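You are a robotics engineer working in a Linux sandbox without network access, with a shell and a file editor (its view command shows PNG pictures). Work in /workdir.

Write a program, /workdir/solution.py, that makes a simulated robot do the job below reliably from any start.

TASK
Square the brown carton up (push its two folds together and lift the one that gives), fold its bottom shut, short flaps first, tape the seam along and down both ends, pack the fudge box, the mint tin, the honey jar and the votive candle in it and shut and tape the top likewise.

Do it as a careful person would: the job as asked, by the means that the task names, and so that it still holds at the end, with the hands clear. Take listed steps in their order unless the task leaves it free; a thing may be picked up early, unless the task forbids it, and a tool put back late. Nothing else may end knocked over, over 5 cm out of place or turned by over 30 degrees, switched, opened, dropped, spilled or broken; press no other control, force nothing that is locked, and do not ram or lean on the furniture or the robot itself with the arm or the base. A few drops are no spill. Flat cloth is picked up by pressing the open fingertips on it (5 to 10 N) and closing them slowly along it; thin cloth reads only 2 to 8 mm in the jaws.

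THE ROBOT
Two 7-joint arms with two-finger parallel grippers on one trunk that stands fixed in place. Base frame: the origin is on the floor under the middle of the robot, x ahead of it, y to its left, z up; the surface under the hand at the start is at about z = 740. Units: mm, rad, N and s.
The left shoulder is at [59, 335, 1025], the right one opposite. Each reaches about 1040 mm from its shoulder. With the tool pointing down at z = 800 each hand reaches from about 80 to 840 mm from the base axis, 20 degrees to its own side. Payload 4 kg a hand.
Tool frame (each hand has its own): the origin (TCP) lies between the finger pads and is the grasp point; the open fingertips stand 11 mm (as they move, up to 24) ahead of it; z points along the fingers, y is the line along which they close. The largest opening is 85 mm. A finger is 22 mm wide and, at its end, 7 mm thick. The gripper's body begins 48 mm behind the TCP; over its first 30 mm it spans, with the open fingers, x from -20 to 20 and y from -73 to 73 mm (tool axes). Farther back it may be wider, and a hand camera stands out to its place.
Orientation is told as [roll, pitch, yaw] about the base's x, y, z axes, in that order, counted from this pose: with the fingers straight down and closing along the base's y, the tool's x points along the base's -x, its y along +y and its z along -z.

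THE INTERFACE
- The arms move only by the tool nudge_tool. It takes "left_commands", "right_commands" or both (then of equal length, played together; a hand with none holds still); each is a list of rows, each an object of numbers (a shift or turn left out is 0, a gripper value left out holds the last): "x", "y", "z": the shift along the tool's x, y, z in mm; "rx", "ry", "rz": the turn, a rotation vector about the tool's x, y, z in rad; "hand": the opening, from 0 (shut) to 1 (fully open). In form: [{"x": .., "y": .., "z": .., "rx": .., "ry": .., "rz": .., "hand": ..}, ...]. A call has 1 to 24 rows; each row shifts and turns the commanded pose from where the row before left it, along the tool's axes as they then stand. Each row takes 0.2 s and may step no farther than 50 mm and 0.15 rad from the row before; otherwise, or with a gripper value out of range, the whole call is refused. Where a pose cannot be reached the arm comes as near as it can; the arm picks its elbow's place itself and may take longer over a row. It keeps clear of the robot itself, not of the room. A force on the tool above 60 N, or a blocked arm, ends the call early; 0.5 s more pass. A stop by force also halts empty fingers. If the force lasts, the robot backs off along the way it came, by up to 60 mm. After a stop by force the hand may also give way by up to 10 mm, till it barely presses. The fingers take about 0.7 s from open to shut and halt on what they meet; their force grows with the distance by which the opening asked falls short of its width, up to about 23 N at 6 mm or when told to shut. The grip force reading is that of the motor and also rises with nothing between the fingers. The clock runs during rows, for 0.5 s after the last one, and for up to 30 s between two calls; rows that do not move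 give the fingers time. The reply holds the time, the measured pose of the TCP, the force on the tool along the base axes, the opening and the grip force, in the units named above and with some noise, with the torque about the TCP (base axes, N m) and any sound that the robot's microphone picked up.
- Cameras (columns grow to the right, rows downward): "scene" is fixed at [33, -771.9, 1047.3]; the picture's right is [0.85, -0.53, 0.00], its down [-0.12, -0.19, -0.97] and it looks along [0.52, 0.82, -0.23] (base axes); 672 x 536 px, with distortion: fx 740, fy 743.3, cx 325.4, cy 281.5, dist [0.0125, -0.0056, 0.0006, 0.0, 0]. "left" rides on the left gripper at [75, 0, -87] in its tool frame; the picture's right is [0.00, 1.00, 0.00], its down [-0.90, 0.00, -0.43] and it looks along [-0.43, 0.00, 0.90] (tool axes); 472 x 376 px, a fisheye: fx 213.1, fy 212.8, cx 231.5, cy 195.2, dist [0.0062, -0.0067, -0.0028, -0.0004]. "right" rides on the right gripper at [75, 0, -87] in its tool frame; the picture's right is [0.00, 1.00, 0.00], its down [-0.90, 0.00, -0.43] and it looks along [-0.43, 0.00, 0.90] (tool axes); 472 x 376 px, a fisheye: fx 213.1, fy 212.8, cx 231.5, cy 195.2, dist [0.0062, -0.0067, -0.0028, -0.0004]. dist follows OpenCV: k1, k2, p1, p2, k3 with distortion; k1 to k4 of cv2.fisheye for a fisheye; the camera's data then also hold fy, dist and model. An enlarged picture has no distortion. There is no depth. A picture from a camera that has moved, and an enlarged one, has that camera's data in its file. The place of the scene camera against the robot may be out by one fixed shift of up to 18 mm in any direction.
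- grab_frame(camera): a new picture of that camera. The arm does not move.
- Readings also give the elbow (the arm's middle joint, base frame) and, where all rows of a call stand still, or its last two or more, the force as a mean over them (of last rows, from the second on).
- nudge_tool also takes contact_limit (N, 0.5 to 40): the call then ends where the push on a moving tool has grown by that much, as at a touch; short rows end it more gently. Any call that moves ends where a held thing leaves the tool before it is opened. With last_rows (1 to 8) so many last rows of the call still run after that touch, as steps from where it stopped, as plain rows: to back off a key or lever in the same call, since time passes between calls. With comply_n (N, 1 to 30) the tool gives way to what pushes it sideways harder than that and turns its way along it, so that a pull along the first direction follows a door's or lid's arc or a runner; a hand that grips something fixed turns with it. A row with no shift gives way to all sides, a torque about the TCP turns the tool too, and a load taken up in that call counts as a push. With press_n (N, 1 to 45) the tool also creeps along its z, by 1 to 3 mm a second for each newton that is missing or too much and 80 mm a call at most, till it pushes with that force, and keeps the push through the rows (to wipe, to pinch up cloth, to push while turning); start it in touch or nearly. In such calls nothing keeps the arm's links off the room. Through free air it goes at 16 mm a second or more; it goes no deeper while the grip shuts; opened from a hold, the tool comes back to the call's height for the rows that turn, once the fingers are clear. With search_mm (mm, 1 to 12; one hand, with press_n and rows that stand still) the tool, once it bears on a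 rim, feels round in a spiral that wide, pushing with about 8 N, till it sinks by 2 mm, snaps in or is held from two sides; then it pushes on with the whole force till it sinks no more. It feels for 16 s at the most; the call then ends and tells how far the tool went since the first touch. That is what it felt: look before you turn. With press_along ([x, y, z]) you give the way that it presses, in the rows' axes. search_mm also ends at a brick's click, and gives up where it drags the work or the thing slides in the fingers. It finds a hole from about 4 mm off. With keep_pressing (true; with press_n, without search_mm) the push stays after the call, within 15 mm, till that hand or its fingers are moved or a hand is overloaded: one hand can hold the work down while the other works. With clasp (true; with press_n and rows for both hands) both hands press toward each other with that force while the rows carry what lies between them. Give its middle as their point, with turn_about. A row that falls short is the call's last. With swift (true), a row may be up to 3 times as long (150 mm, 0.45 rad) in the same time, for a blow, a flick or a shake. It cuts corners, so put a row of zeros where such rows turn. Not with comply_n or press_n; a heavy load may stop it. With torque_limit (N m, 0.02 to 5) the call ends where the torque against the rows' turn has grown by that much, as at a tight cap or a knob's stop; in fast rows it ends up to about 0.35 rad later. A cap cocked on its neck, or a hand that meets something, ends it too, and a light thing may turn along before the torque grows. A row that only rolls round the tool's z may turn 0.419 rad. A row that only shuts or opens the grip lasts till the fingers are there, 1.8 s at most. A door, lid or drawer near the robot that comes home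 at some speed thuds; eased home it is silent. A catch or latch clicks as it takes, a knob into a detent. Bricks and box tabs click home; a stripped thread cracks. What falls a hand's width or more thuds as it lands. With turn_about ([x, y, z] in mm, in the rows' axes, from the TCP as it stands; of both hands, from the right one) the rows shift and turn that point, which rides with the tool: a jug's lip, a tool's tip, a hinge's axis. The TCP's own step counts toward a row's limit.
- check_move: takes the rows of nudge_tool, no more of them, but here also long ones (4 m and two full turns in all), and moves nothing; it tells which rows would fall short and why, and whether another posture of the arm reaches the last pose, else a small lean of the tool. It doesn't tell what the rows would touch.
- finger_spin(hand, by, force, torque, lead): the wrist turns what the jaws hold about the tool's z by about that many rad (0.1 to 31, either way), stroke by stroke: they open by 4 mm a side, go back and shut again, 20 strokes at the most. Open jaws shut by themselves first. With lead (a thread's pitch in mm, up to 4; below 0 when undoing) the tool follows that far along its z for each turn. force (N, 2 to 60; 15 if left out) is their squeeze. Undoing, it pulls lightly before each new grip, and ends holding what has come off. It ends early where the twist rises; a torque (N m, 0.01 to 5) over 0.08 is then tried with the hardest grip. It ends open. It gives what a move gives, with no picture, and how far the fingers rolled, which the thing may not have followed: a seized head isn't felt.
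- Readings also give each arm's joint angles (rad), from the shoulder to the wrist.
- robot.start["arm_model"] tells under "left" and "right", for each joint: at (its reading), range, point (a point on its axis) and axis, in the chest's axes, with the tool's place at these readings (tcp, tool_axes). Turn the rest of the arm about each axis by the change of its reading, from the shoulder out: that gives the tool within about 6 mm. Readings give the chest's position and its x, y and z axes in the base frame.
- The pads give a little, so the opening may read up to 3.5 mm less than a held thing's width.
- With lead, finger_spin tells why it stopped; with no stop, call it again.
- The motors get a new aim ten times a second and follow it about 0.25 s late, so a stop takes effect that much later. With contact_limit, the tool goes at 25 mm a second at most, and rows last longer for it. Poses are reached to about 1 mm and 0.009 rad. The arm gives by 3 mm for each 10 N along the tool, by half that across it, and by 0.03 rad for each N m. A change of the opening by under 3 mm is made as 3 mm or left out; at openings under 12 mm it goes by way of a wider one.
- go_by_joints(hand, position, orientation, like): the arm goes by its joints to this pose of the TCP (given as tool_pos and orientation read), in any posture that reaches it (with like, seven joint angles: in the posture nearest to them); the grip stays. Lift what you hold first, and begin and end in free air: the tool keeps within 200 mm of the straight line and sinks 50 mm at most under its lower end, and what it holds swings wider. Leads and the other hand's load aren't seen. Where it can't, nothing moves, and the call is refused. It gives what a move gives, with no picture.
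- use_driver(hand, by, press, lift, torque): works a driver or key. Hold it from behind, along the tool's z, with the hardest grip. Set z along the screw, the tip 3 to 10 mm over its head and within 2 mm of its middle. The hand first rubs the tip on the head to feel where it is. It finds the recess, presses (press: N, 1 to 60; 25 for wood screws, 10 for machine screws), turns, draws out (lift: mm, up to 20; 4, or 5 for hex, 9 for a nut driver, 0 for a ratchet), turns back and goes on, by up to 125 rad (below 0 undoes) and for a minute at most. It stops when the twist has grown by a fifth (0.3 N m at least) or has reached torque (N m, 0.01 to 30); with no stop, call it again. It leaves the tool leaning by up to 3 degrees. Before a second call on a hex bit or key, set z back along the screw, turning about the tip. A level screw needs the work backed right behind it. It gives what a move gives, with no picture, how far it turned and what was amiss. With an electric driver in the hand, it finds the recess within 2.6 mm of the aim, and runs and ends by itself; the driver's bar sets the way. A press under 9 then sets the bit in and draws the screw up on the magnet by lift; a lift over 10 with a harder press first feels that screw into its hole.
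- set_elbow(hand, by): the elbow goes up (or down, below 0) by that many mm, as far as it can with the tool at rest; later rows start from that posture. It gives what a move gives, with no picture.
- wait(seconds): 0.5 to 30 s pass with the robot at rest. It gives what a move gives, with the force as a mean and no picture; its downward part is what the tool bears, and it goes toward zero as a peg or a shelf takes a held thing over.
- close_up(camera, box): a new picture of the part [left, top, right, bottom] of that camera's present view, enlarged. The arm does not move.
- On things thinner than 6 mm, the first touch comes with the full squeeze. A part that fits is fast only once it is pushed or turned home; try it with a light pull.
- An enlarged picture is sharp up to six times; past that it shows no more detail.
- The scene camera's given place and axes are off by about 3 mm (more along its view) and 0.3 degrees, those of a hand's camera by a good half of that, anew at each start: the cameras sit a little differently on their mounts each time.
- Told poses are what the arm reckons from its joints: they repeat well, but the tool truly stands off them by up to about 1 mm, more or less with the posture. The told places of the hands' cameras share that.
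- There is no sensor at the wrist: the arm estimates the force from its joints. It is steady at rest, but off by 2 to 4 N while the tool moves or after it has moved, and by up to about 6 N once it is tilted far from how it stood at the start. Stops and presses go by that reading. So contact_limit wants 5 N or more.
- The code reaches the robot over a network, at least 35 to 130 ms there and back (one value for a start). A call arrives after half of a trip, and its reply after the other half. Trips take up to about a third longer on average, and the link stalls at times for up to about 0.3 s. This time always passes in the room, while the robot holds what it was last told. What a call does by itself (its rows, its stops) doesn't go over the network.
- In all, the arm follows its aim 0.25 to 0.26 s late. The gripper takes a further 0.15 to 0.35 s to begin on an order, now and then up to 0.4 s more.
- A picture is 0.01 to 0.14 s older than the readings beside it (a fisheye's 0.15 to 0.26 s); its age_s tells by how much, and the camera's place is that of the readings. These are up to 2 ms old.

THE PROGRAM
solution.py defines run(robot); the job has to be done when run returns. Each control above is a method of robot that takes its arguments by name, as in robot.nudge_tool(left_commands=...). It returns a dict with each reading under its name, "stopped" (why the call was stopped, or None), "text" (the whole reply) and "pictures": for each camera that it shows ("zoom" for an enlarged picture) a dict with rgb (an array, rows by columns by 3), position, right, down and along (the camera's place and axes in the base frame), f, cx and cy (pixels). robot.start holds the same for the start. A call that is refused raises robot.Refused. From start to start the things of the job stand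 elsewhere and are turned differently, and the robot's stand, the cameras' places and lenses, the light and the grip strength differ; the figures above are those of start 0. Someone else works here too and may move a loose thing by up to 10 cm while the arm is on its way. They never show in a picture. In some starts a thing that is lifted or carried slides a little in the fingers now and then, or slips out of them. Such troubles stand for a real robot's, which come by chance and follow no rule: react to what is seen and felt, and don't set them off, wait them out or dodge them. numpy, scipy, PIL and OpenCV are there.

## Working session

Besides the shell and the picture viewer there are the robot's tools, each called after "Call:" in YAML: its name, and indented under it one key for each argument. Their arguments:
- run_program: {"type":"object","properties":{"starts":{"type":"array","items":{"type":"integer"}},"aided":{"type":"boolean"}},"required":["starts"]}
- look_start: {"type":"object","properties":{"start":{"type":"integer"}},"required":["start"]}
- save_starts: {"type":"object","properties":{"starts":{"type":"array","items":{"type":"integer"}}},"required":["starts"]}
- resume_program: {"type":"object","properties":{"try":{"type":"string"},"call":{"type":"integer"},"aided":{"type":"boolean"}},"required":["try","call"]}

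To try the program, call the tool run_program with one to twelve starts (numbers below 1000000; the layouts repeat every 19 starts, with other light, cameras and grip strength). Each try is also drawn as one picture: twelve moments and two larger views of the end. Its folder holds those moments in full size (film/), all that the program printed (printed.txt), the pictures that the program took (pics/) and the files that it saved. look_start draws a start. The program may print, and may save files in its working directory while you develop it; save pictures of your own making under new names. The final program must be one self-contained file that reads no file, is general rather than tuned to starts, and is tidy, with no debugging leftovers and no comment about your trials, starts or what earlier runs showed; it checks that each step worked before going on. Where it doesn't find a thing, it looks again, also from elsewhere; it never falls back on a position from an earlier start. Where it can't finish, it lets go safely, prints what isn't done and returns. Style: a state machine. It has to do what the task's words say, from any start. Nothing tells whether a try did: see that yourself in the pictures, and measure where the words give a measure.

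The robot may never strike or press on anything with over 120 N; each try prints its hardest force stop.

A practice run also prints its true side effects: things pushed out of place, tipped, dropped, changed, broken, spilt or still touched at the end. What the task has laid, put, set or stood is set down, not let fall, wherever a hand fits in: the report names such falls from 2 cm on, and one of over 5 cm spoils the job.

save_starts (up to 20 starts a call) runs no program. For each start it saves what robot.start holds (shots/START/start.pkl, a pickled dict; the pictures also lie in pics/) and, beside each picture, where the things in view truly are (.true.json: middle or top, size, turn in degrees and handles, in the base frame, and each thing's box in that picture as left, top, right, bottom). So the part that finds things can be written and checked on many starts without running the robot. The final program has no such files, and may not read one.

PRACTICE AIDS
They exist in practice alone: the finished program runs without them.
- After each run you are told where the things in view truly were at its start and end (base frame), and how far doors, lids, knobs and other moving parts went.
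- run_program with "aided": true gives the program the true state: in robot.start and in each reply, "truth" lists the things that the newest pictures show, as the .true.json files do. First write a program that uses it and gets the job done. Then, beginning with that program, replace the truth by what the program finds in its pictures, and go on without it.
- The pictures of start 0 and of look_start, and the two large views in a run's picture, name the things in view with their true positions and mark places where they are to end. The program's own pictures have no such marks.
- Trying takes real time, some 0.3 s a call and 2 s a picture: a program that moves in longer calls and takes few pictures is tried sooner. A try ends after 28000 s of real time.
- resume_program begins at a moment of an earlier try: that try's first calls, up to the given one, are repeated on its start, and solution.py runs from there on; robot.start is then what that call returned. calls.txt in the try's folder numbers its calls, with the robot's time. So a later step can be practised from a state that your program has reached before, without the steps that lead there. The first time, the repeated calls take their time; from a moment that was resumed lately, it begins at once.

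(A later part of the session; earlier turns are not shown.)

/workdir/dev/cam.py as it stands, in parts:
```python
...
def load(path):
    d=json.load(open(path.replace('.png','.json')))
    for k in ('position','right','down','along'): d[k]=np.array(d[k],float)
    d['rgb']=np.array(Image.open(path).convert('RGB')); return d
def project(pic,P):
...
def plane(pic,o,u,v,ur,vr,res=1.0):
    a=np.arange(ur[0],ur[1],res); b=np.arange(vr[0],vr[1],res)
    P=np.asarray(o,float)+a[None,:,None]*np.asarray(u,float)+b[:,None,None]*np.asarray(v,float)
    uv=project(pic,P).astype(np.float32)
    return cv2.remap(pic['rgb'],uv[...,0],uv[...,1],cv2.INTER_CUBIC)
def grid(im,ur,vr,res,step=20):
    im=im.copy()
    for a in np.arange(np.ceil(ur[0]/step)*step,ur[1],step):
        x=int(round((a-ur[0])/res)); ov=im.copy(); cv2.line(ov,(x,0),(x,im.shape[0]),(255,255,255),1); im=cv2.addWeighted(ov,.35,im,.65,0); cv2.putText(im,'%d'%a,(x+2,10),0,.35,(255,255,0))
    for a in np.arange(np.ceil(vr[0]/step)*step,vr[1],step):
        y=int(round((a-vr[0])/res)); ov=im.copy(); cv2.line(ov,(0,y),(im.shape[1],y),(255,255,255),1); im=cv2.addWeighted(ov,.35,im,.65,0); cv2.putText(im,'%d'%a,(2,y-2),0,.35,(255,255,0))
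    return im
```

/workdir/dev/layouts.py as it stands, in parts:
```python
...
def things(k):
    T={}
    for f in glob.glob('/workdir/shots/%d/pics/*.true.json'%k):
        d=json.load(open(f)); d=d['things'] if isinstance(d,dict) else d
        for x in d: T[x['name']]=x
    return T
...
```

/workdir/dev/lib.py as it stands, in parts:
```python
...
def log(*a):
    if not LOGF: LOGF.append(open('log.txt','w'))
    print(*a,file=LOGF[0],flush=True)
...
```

View /workdir/pics/m.png

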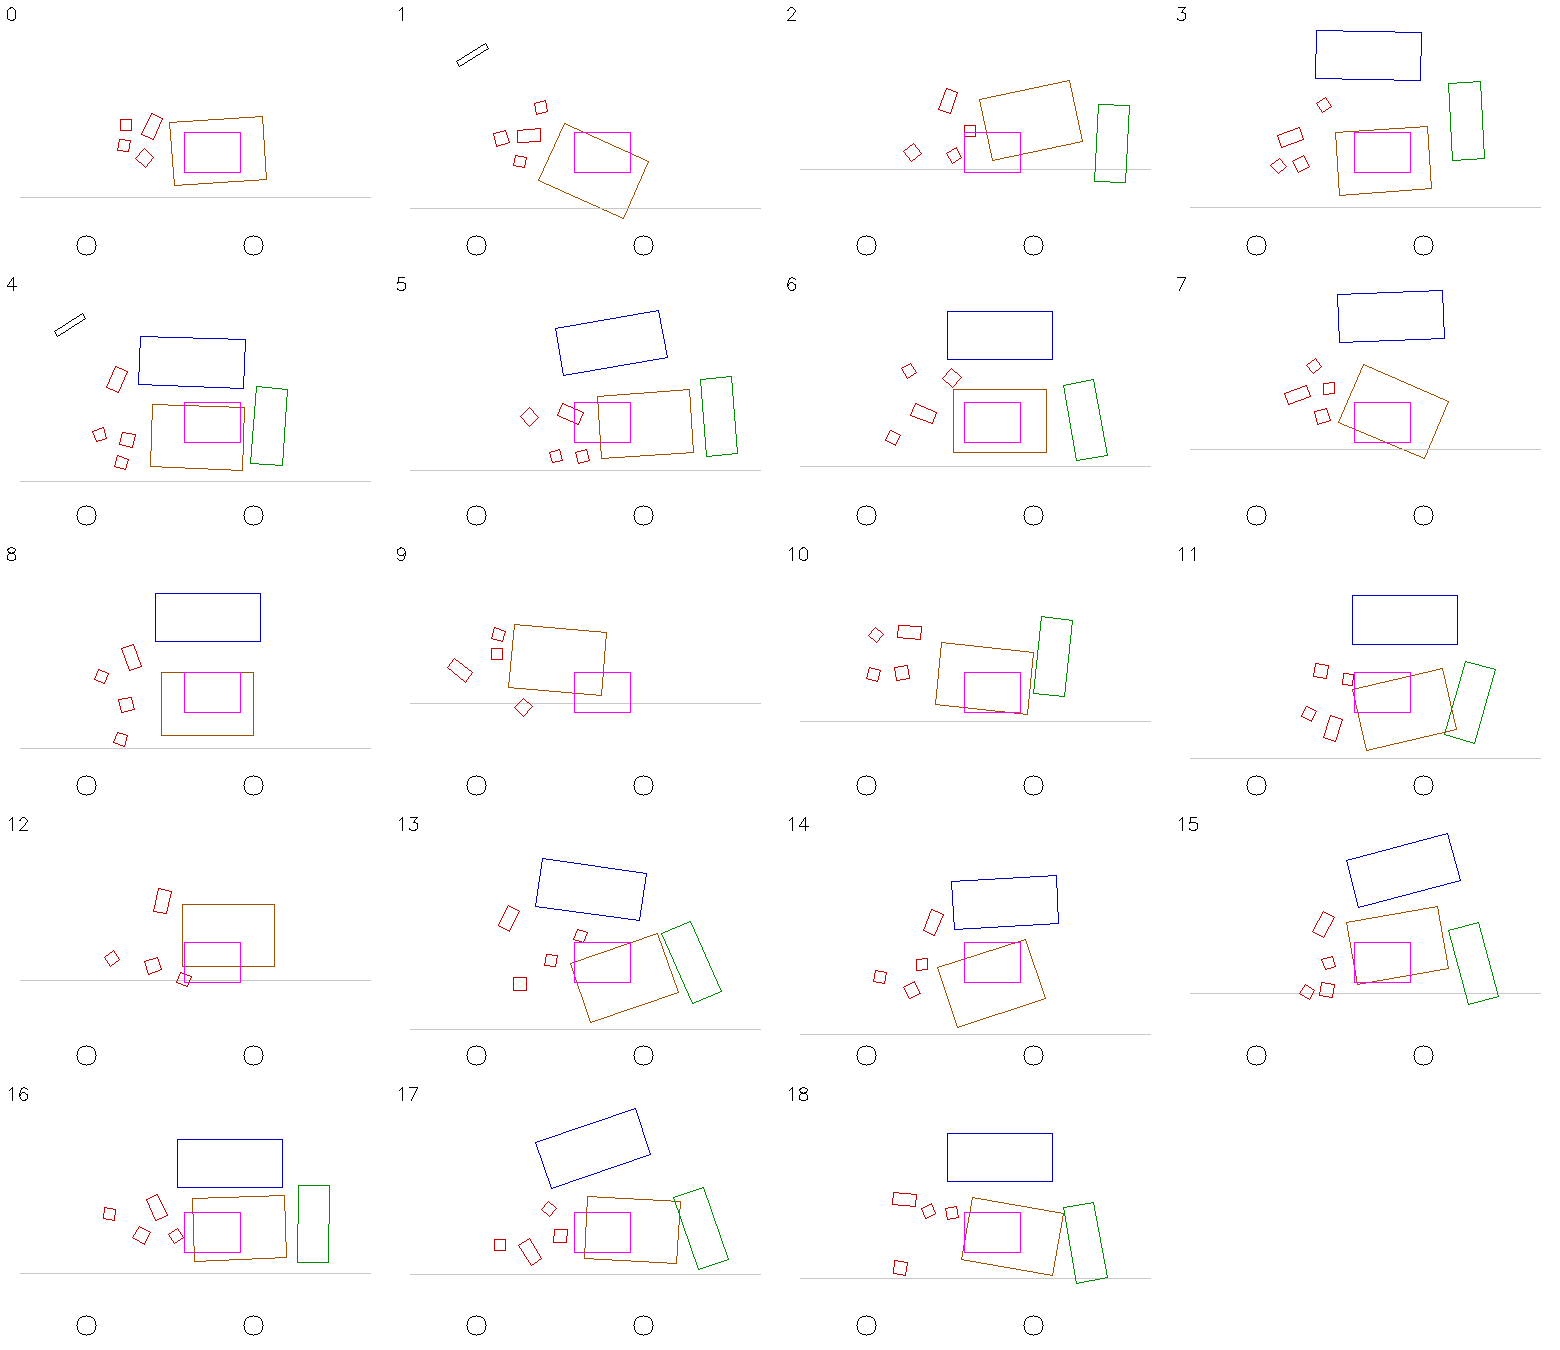

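```bash
cd /workdir/dev; python3 - <<'EOF'
from cam import *
W=[]
for k in range(19):
    p=load('/workdir/shots/%d/pics/000_right.png'%k)
    im=plane(p,(0,0,740),(0,-1,0),(-1,0,0),(-450,800),(-950,-100),3.3)
    for x in range(200,1000,100):
        cv2.line(im,(0,int((950-x)/3.3)),(12,int((950-x)/3.3)),(255,255,0)); cv2.putText(im,str(x),(14,int((950-x)/3.3)+3),0,.3,(255,255,0))
    for y in range(-700,500,100):
        cv2.line(im,(int((450-y)/3.3),im.shape[0]-(14 if y==0 else 6)),(int((450-y)/3.3),im.shape[0]),(255,255,0))
    cv2.putText(im,str(k),(340,20),0,.6,(255,255,255)); W.append(im)
W.append(W[0]*0)
Image.fromarray(np.vstack([np.hstack(W[i:i+5]) for i in range(0,20,5)])).save('/workdir/pics/m.png')
EOF
```

```text
(no output)
```

View /workdir/pics/m.png

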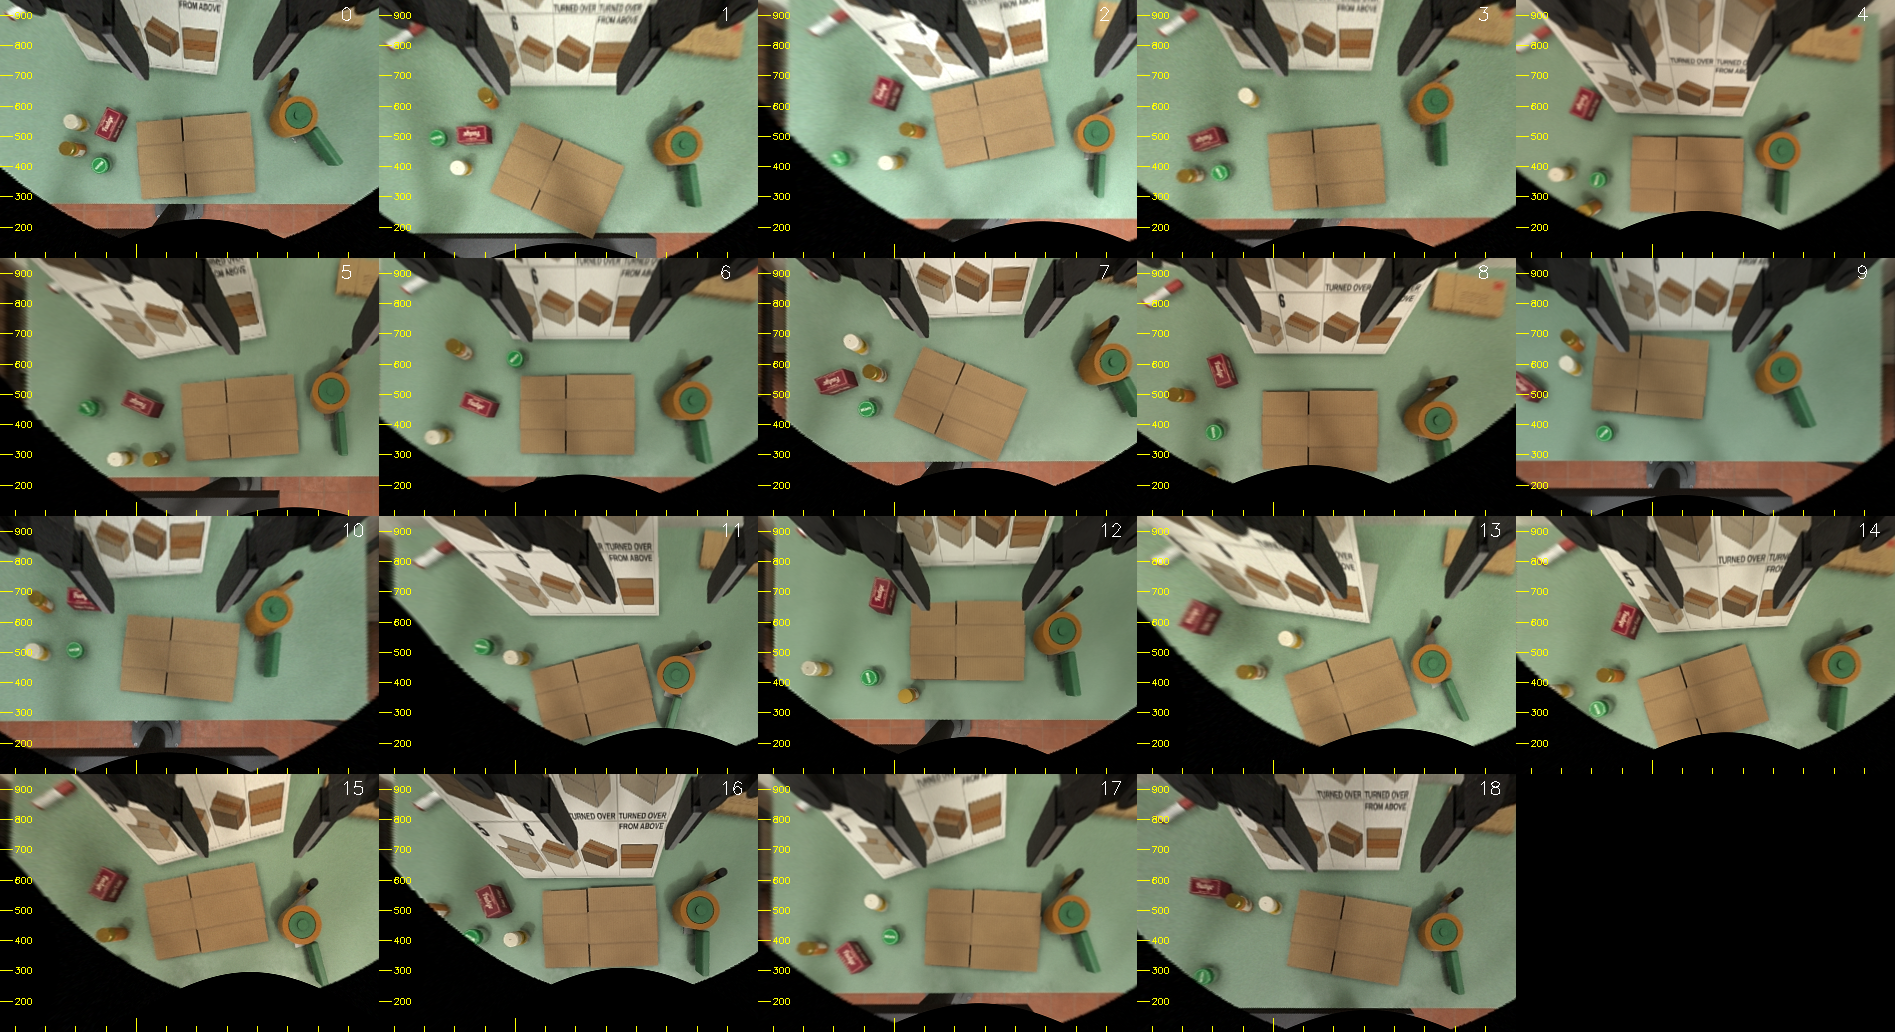

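```bash
cd /workdir/dev; python3 - <<'EOF'
from cam import *
from layouts import things
import collections
S=collections.defaultdict(list); TB=[]
for k in range(19):
  T=things(k)
  for h in('left','right'):
    p=load('/workdir/shots/%d/pics/000_%s.png'%(k,h)); im=p['rgb'].astype(np.float32)+2
    L=np.log(cv2.GaussianBlur(im,(0,0),.7)); a=L[...,0]-L[...,1]; b=L[...,1]-L[...,2]; v=L[...,1]
    m=(a<-0.05)&(a>-0.5)&(v>np.log(70)); t=np.array([np.median(x[m]) for x in(a,b,v)]); TB.append([*t[:2],np.exp(t[2])])
    F=np.dstack([a,b,v])-t
    S['table']+=list(F[m][::300])
    def samp(n,P):
        uv=project(p,np.array(P,float)); ok=(np.hypot(uv[:,0]-231,uv[:,1]-195)<200)&(uv[:,1]>3)&(uv[:,1]<215)
        for u,w in uv[ok]: S[n].append(F[int(round(w)),int(round(u))])
    rng=np.random.default_rng(0)
    for n,r in(('mint tin',22),('honey jar',17),('votive candle',16),('fudge box',20)):
        if n in T:
            c=T[n]['centre']; an=rng.uniform(0,7,30); rr=r*np.sqrt(rng.uniform(0,1,30)); samp(n,np.c_[c[0]+rr*np.cos(an),c[1]+rr*np.sin(an),np.full(30,T[n]['foot_top_z'][1])])
    c=T['brown carton']['centre']; samp('card',np.c_[c[0]+rng.uniform(-80,80,40),c[1]+rng.uniform(-170,60,40),np.full(40,752)])
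    if 'green tape gun' in T:
        g=T['green tape gun']; y=np.radians(g['yaw']); u=np.array([np.cos(y),np.sin(y),0]); w=np.array([-u[1],u[0],0]); c=np.array(g['centre'])
        an=rng.uniform(0,7,20)[:,None]; o=c+u*28+[0,0,25]
        samp('roll',o+51*(np.cos(an)*u+np.sin(an)*w)); samp('hub',o+25*(np.cos(an)*u+np.sin(an)*w)); samp('handle',np.array(g['handles'][0])+rng.uniform(-30,30,20)[:,None]*u+[0,0,12])
print('table abs',np.percentile(TB,[0,50,100],axis=0).round(2).T.tolist())
import matplotlib
for n,v in S.items(): print('%14s'%n,len(v),[np.percentile(np.array(v)[:,i],[2,15,50,85,98]).round(2).tolist() for i in range(3)])
EOF
python3 - <<'EOF'
import sys; sys.path.insert(0,'/workdir/dev')
from cam import *
from layouts import things
W=[]
for k in (11,13,5,15):
    g=things(k)['green tape gun']; p=load('/workdir/shots/%d/pics/000_right.png'%k); y=np.radians(g['yaw']); u=np.array([np.cos(y),np.sin(y),0]); w=np.array([-u[1],u[0],0]); c=np.array(g['centre']); 
    print(k,g,(p['position']-c)@np.array([u,w,[0,0,1]]).T)
    c[2]=793; W.append(grid(plane(p,c,u,w,(-180,180),(-90,90),.5),(-180,180),(-90,90),.5))
Image.fromarray(np.vstack([np.hstack(W[:2]),np.hstack(W[2:])])).save('/workdir/pics/m.png')
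EOF
```

```text
table abs [[-0.27, -0.15, -0.11], [0.1, 0.21, 0.26], [138.96, 154.69, 195.64]]
11 {'name': 'green tape gun', 'centre': [391.0, -519.0, 769.0], 'size': [307.0, 125.0, 58.0], 'yaw': -16.0, 'tilt': 0, 'foot_top_z': [740.0, 798.0], 'handles': [[296.0, -510.0, 769.0]], 'box': [-7, 91, 24, 168]} [ 27.61375689  53.17114283 321.7       ]
13 {'name': 'green tape gun', 'centre': [430.0, -526.0, 769.0], 'size': [307.0, 125.0, 58.0], 'yaw': 24.0, 'tilt': 0, 'foot_top_z': [740.0, 798.0], 'handles': [[351.0, -580.0, 769.0]], 'box': [-8, 57, 62, 182]} [ 51.65232969 111.09584528 323.3       ]
5 {'name': 'green tape gun', 'centre': [454.0, -636.0, 769.0], 'size': [307.0, 125.0, 58.0], 'yaw': 5.0, 'tilt': 0, 'foot_top_z': [740.0, 798.0], 'handles': [[363.0, -661.0, 769.0]], 'box': [-8, 53, 59, 188]} [-99.58221456 128.46802148 386.5       ]
15 {'name': 'green tape gun', 'centre': [425.0, -534.0, 769.0], 'size': [307.0, 125.0, 58.0], 'yaw': 15.0, 'tilt': 0, 'foot_top_z': [740.0, 798.0], 'handles': [[339.0, -575.0, 769.0]], 'box': [-7, 114, 32, 215]} [ 79.0234556  143.84875205 291.1       ]Traceback (most recent call last):
  File "<stdin>", line 26, in <module>
ModuleNotFoundError: No module named 'matplotlib'
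```

View /workdir/pics/m.png

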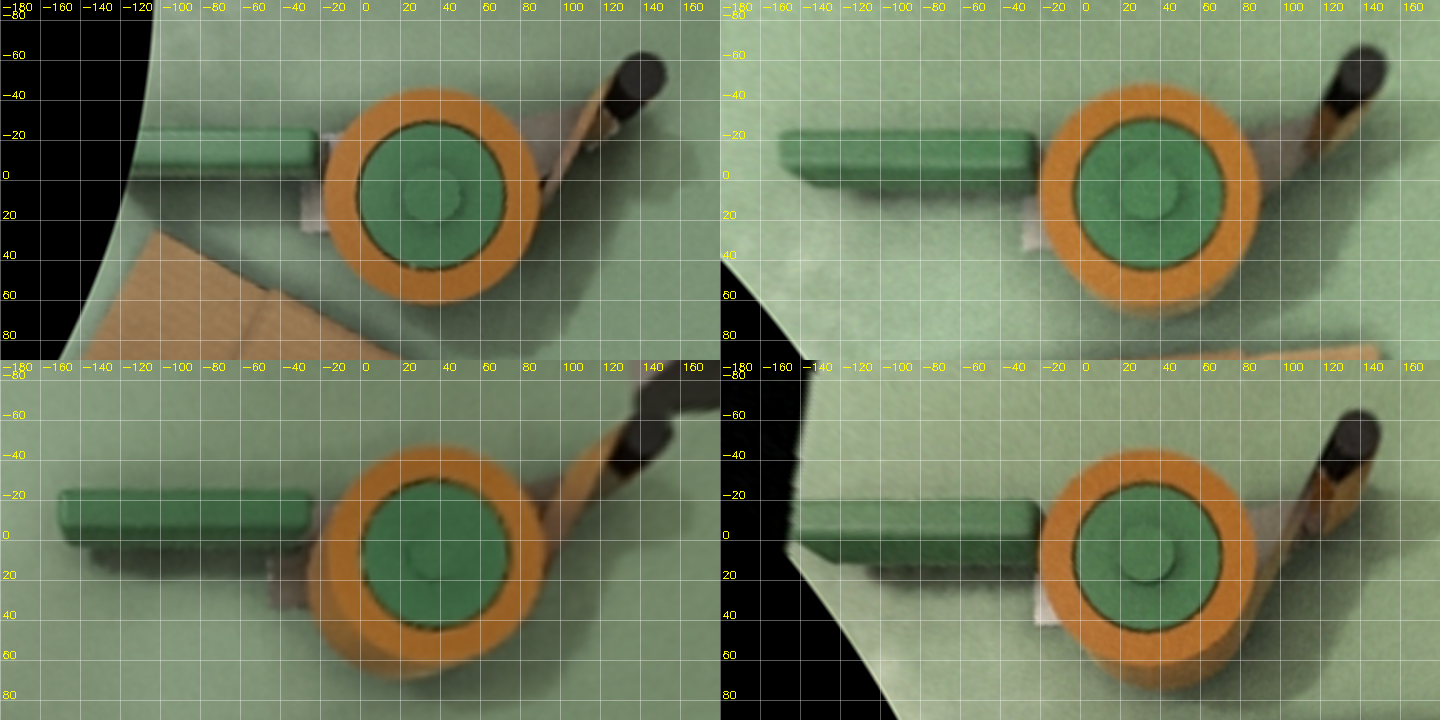

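```bash
cd /workdir/dev; cat > col.py <<'EOF'
from cam import *
from layouts import things
import collections
S=collections.defaultdict(list); TB=[]
for k in range(19):
  T=things(k)
  for h in('left','right'):
    p=load('/workdir/shots/%d/pics/000_%s.png'%(k,h)); im=p['rgb'].astype(np.float32)+2
    L=np.log(cv2.GaussianBlur(im,(0,0),.7)); a=L[...,0]-L[...,1]; b=L[...,1]-L[...,2]; v=L[...,1]
    m=(a<-0.07)&(a>-0.5)&(v>np.log(70)); t=np.array([np.median(x[m]) for x in(a,b,v)]); TB.append([*t[:2],np.exp(t[2])])
    F=np.dstack([a,b,v])-t
    S['table']+=list(F[m][::300])
    def samp(n,P):
        uv=project(p,np.array(P,float)); ok=(np.hypot(uv[:,0]-231,uv[:,1]-195)<200)&(uv[:,1]>3)&(uv[:,1]<215)
        for u,w in uv[ok]: S[n].append(F[int(round(w)),int(round(u))])
    rng=np.random.default_rng(0)
    for n,r in(('mint tin',22),('honey jar',17),('votive candle',16),('fudge box',20)):
        if n in T:
            c=T[n]['centre']; an=rng.uniform(0,7,30); rr=r*np.sqrt(rng.uniform(0,1,30)); samp(n,np.c_[c[0]+rr*np.cos(an),c[1]+rr*np.sin(an),np.full(30,T[n]['foot_top_z'][1])])
    c=T['brown carton']['centre']; samp('card',np.c_[c[0]+rng.uniform(-80,80,40),c[1]+rng.uniform(-170,60,40),np.full(40,752)])
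    if 'leaflet' in T:
        g=T['leaflet']; y=np.radians(g['yaw']+90); u=np.array([np.cos(y),np.sin(y),0]); w=np.array([-u[1],u[0],0]); c=np.array(g['centre']); c[2]=745
        samp('leaf',c-93*u+rng.uniform(-150,150,20)[:,None]*w)
    if k in(0,7,9,10,12): samp('floor',np.c_[np.full(20,255),rng.uniform(-500,300,20),np.full(20,740)])
    if 'green tape gun' in T:
        g=T['green tape gun']; y=np.radians(g['yaw']); u=np.array([np.cos(y),np.sin(y),0]); w=np.array([-u[1],u[0],0]); c=np.array(g['centre'])
        an=rng.uniform(0,7,20)[:,None]; o=c+u*35+w*7+[0,0,25]
        samp('roll',o+47*(np.cos(an)*u+np.sin(an)*w)); samp('hub',o+25*(np.cos(an)*u+np.sin(an)*w)); samp('handle',np.array(g['handles'][0])+rng.uniform(-30,30,20)[:,None]*u+[0,0,12])
for n,v in S.items(): print('%14s'%n,len(v),[np.percentile(np.array(v)[:,i],[2,15,50,85,98]).round(2).tolist() for i in range(3)])
EOF
python3 col.py; cd /workdir; python3 - <<'EOF'
import sys; sys.path.insert(0,'/workdir/dev')
from cam import *
from layouts import things
W=[]
for k in (0,3,9,14,17):
    T=things(k); p=load('/workdir/shots/%d/pics/000_left.png'%k); row=[]
    for n in ('fudge box','mint tin','honey jar','votive candle'):
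        c=np.array(T[n]['centre']); c[2]=T[n]['foot_top_z'][1]; row.append(plane(p,c,(0,-1,0),(-1,0,0),(-60,60),(-60,60),.6))
    W.append(np.vstack(row))
Image.fromarray(np.hstack(W)).save('/workdir/pics/m.png')
EOF
```

```text
         table 7835 [[-0.03, -0.01, -0.0, 0.02, 0.06], [-0.05, -0.02, -0.0, 0.03, 0.07], [-0.53, -0.14, -0.0, 0.08, 0.16]]
      mint tin 834 [[-1.04, -0.8, -0.45, -0.18, -0.01], [0.0, 0.13, 0.28, 0.45, 0.52], [-0.18, -0.1, 0.01, 0.17, 0.34]]
     honey jar 652 [[0.24, 0.36, 0.4, 0.42, 0.43], [0.36, 0.6, 0.75, 0.82, 0.87], [-0.74, -0.57, -0.45, -0.11, 0.32]]
 votive candle 759 [[0.14, 0.17, 0.2, 0.21, 0.23], [-0.12, -0.08, -0.06, -0.04, -0.02], [0.17, 0.23, 0.34, 0.39, 0.48]]
     fudge box 810 [[0.33, 0.41, 0.6, 0.82, 1.09], [-0.26, -0.16, -0.1, -0.07, -0.03], [-1.2, -0.8, -0.43, -0.05, 0.12]]
          card 1245 [[0.35, 0.36, 0.38, 0.39, 0.4], [0.13, 0.15, 0.17, 0.18, 0.2], [-0.48, -0.35, -0.22, -0.16, -0.11]]
         floor 84 [[0.15, 0.16, 0.51, 0.57, 0.62], [-0.17, -0.16, 0.03, 0.09, 0.1], [-1.94, -1.05, -0.39, -0.33, -0.28]]
          roll 225 [[0.3, 0.54, 0.58, 0.6, 0.61], [0.19, 0.53, 0.64, 0.7, 0.73], [-0.41, -0.39, -0.36, -0.31, -0.17]]
           hub 220 [[-0.39, -0.36, -0.33, -0.29, -0.21], [0.14, 0.16, 0.19, 0.21, 0.23], [-0.39, -0.35, -0.32, -0.28, -0.24]]
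        handle 156 [[-0.36, -0.33, -0.27, -0.17, -0.11], [0.04, 0.09, 0.16, 0.19, 0.2], [-0.34, -0.3, -0.24, -0.17, -0.04]]
          leaf 260 [[0.14, 0.16, 0.17, 0.19, 0.19], [-0.12, -0.12, -0.11, -0.09, -0.08], [-0.02, 0.1, 0.22, 0.28, 0.3]]
```

View /workdir/pics/m.png

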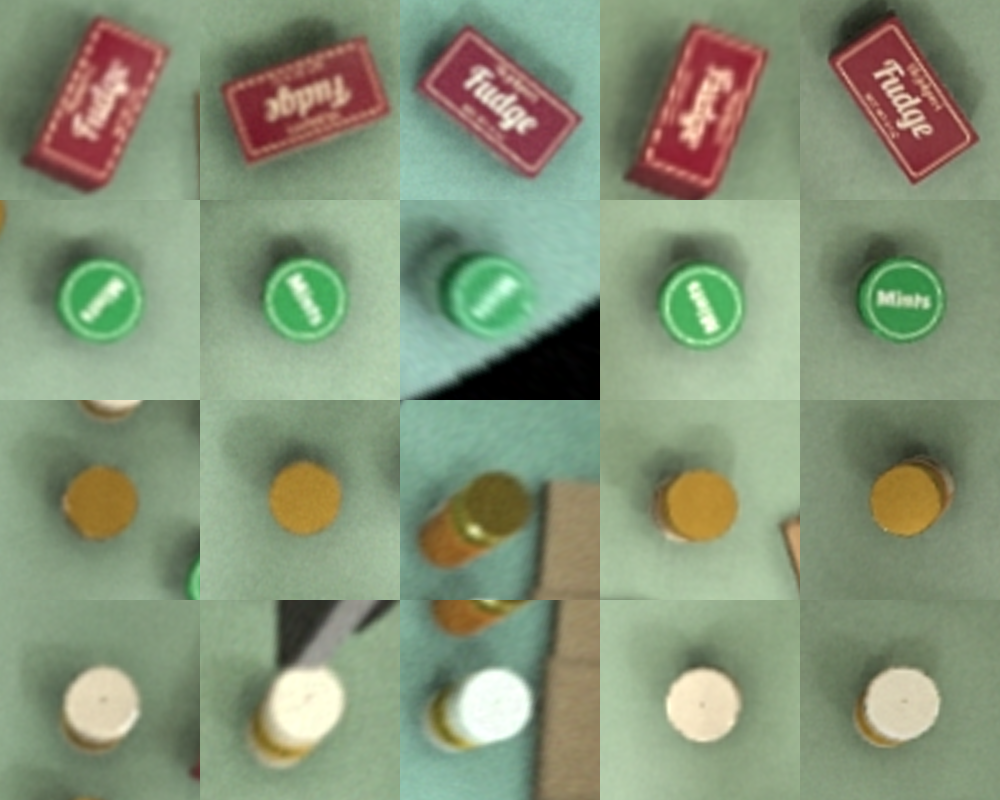

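```bash
cd /workdir; python3 - <<'EOF'
import sys; sys.path.insert(0,'/workdir/dev')
from cam import *
fs=['runs/044_start0/pics/166_left.png','runs/044_start0/pics/206_left.png','runs/043_start0/pics/133_left.png','runs/043_start0/pics/144_right.png']
W=[]
for f in fs:
    p=load(f); im=p['rgb'].astype(np.float32)+2
    L=np.log(cv2.GaussianBlur(im,(0,0),.7)); a=L[...,0]-L[...,1]; b=L[...,1]-L[...,2]; v=L[...,1]
    m=(a<-0.07)&(a>-0.5)&(v>np.log(70)); t=np.array([np.median(x[m]) for x in(a,b,v)]); print(t[:2],np.exp(t[2]),{k:v for k,v in p.items() if k in('age_s','model')})
    F=np.dstack([a,b,v])-t
    cm=lambda x:cv2.applyColorMap(np.clip(x*255,0,255).astype(np.uint8),cv2.COLORMAP_TURBO)[...,::-1]
    W.append(np.vstack([p['rgb'],cm((F[...,0]+.1)/.8),cm((F[...,1]+.2)/.9)]))
    if '133' in f:
        for u,w in ((231,120),(231,150),(231,175),(190,170),(270,170),(200,130),(231,200)): print(u,w,F[w,u].round(2))
    if '206' in f:
        for u,w in ((215,150),(230,150),(300,110),(360,150),(375,150),(300,250),(300,88),(300,280)): print(u,w,F[w,u].round(2))
Image.fromarray(np.hstack(W)).resize((1600,956)).save('/workdir/pics/m.png')
EOF
```

```text
[-0.15524387  0.19300151] 159.60788 {'model': 'fisheye', 'age_s': 0.219}
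[-0.15522647  0.21562672] 158.71045 {'model': 'fisheye', 'age_s': 0.223}
215 150 [ 0.35  0.07 -0.07]
230 150 [ 0.36  0.07 -0.22]
300 110 [ 0.5   0.31 -1.34]
360 150 [ 0.47  0.3  -1.23]
375 150 [ 0.42  0.22 -0.88]
300 250 [ 0.19 -0.12 -0.75]
300 88 [ 0.4   0.17 -0.9 ]
300 280 [ 0.19 -0.12 -1.29]
[-0.1595068   0.20741081] 117.2082 {'model': 'fisheye', 'age_s': 0.217}
231 120 [ 0.2  -0.13  0.38]
231 150 [ 0.43  0.21 -0.05]
231 175 [0.39 0.14 0.04]
190 170 [-0.01 -0.01  0.21]
270 170 [0.39 0.16 0.08]
200 130 [ 0.01 -0.02 -0.01]
231 200 [0.38 0.13 0.05]
[-0.19645214  0.1757493 ] 152.93509 {'model': 'fisheye', 'age_s': 0.239}
```

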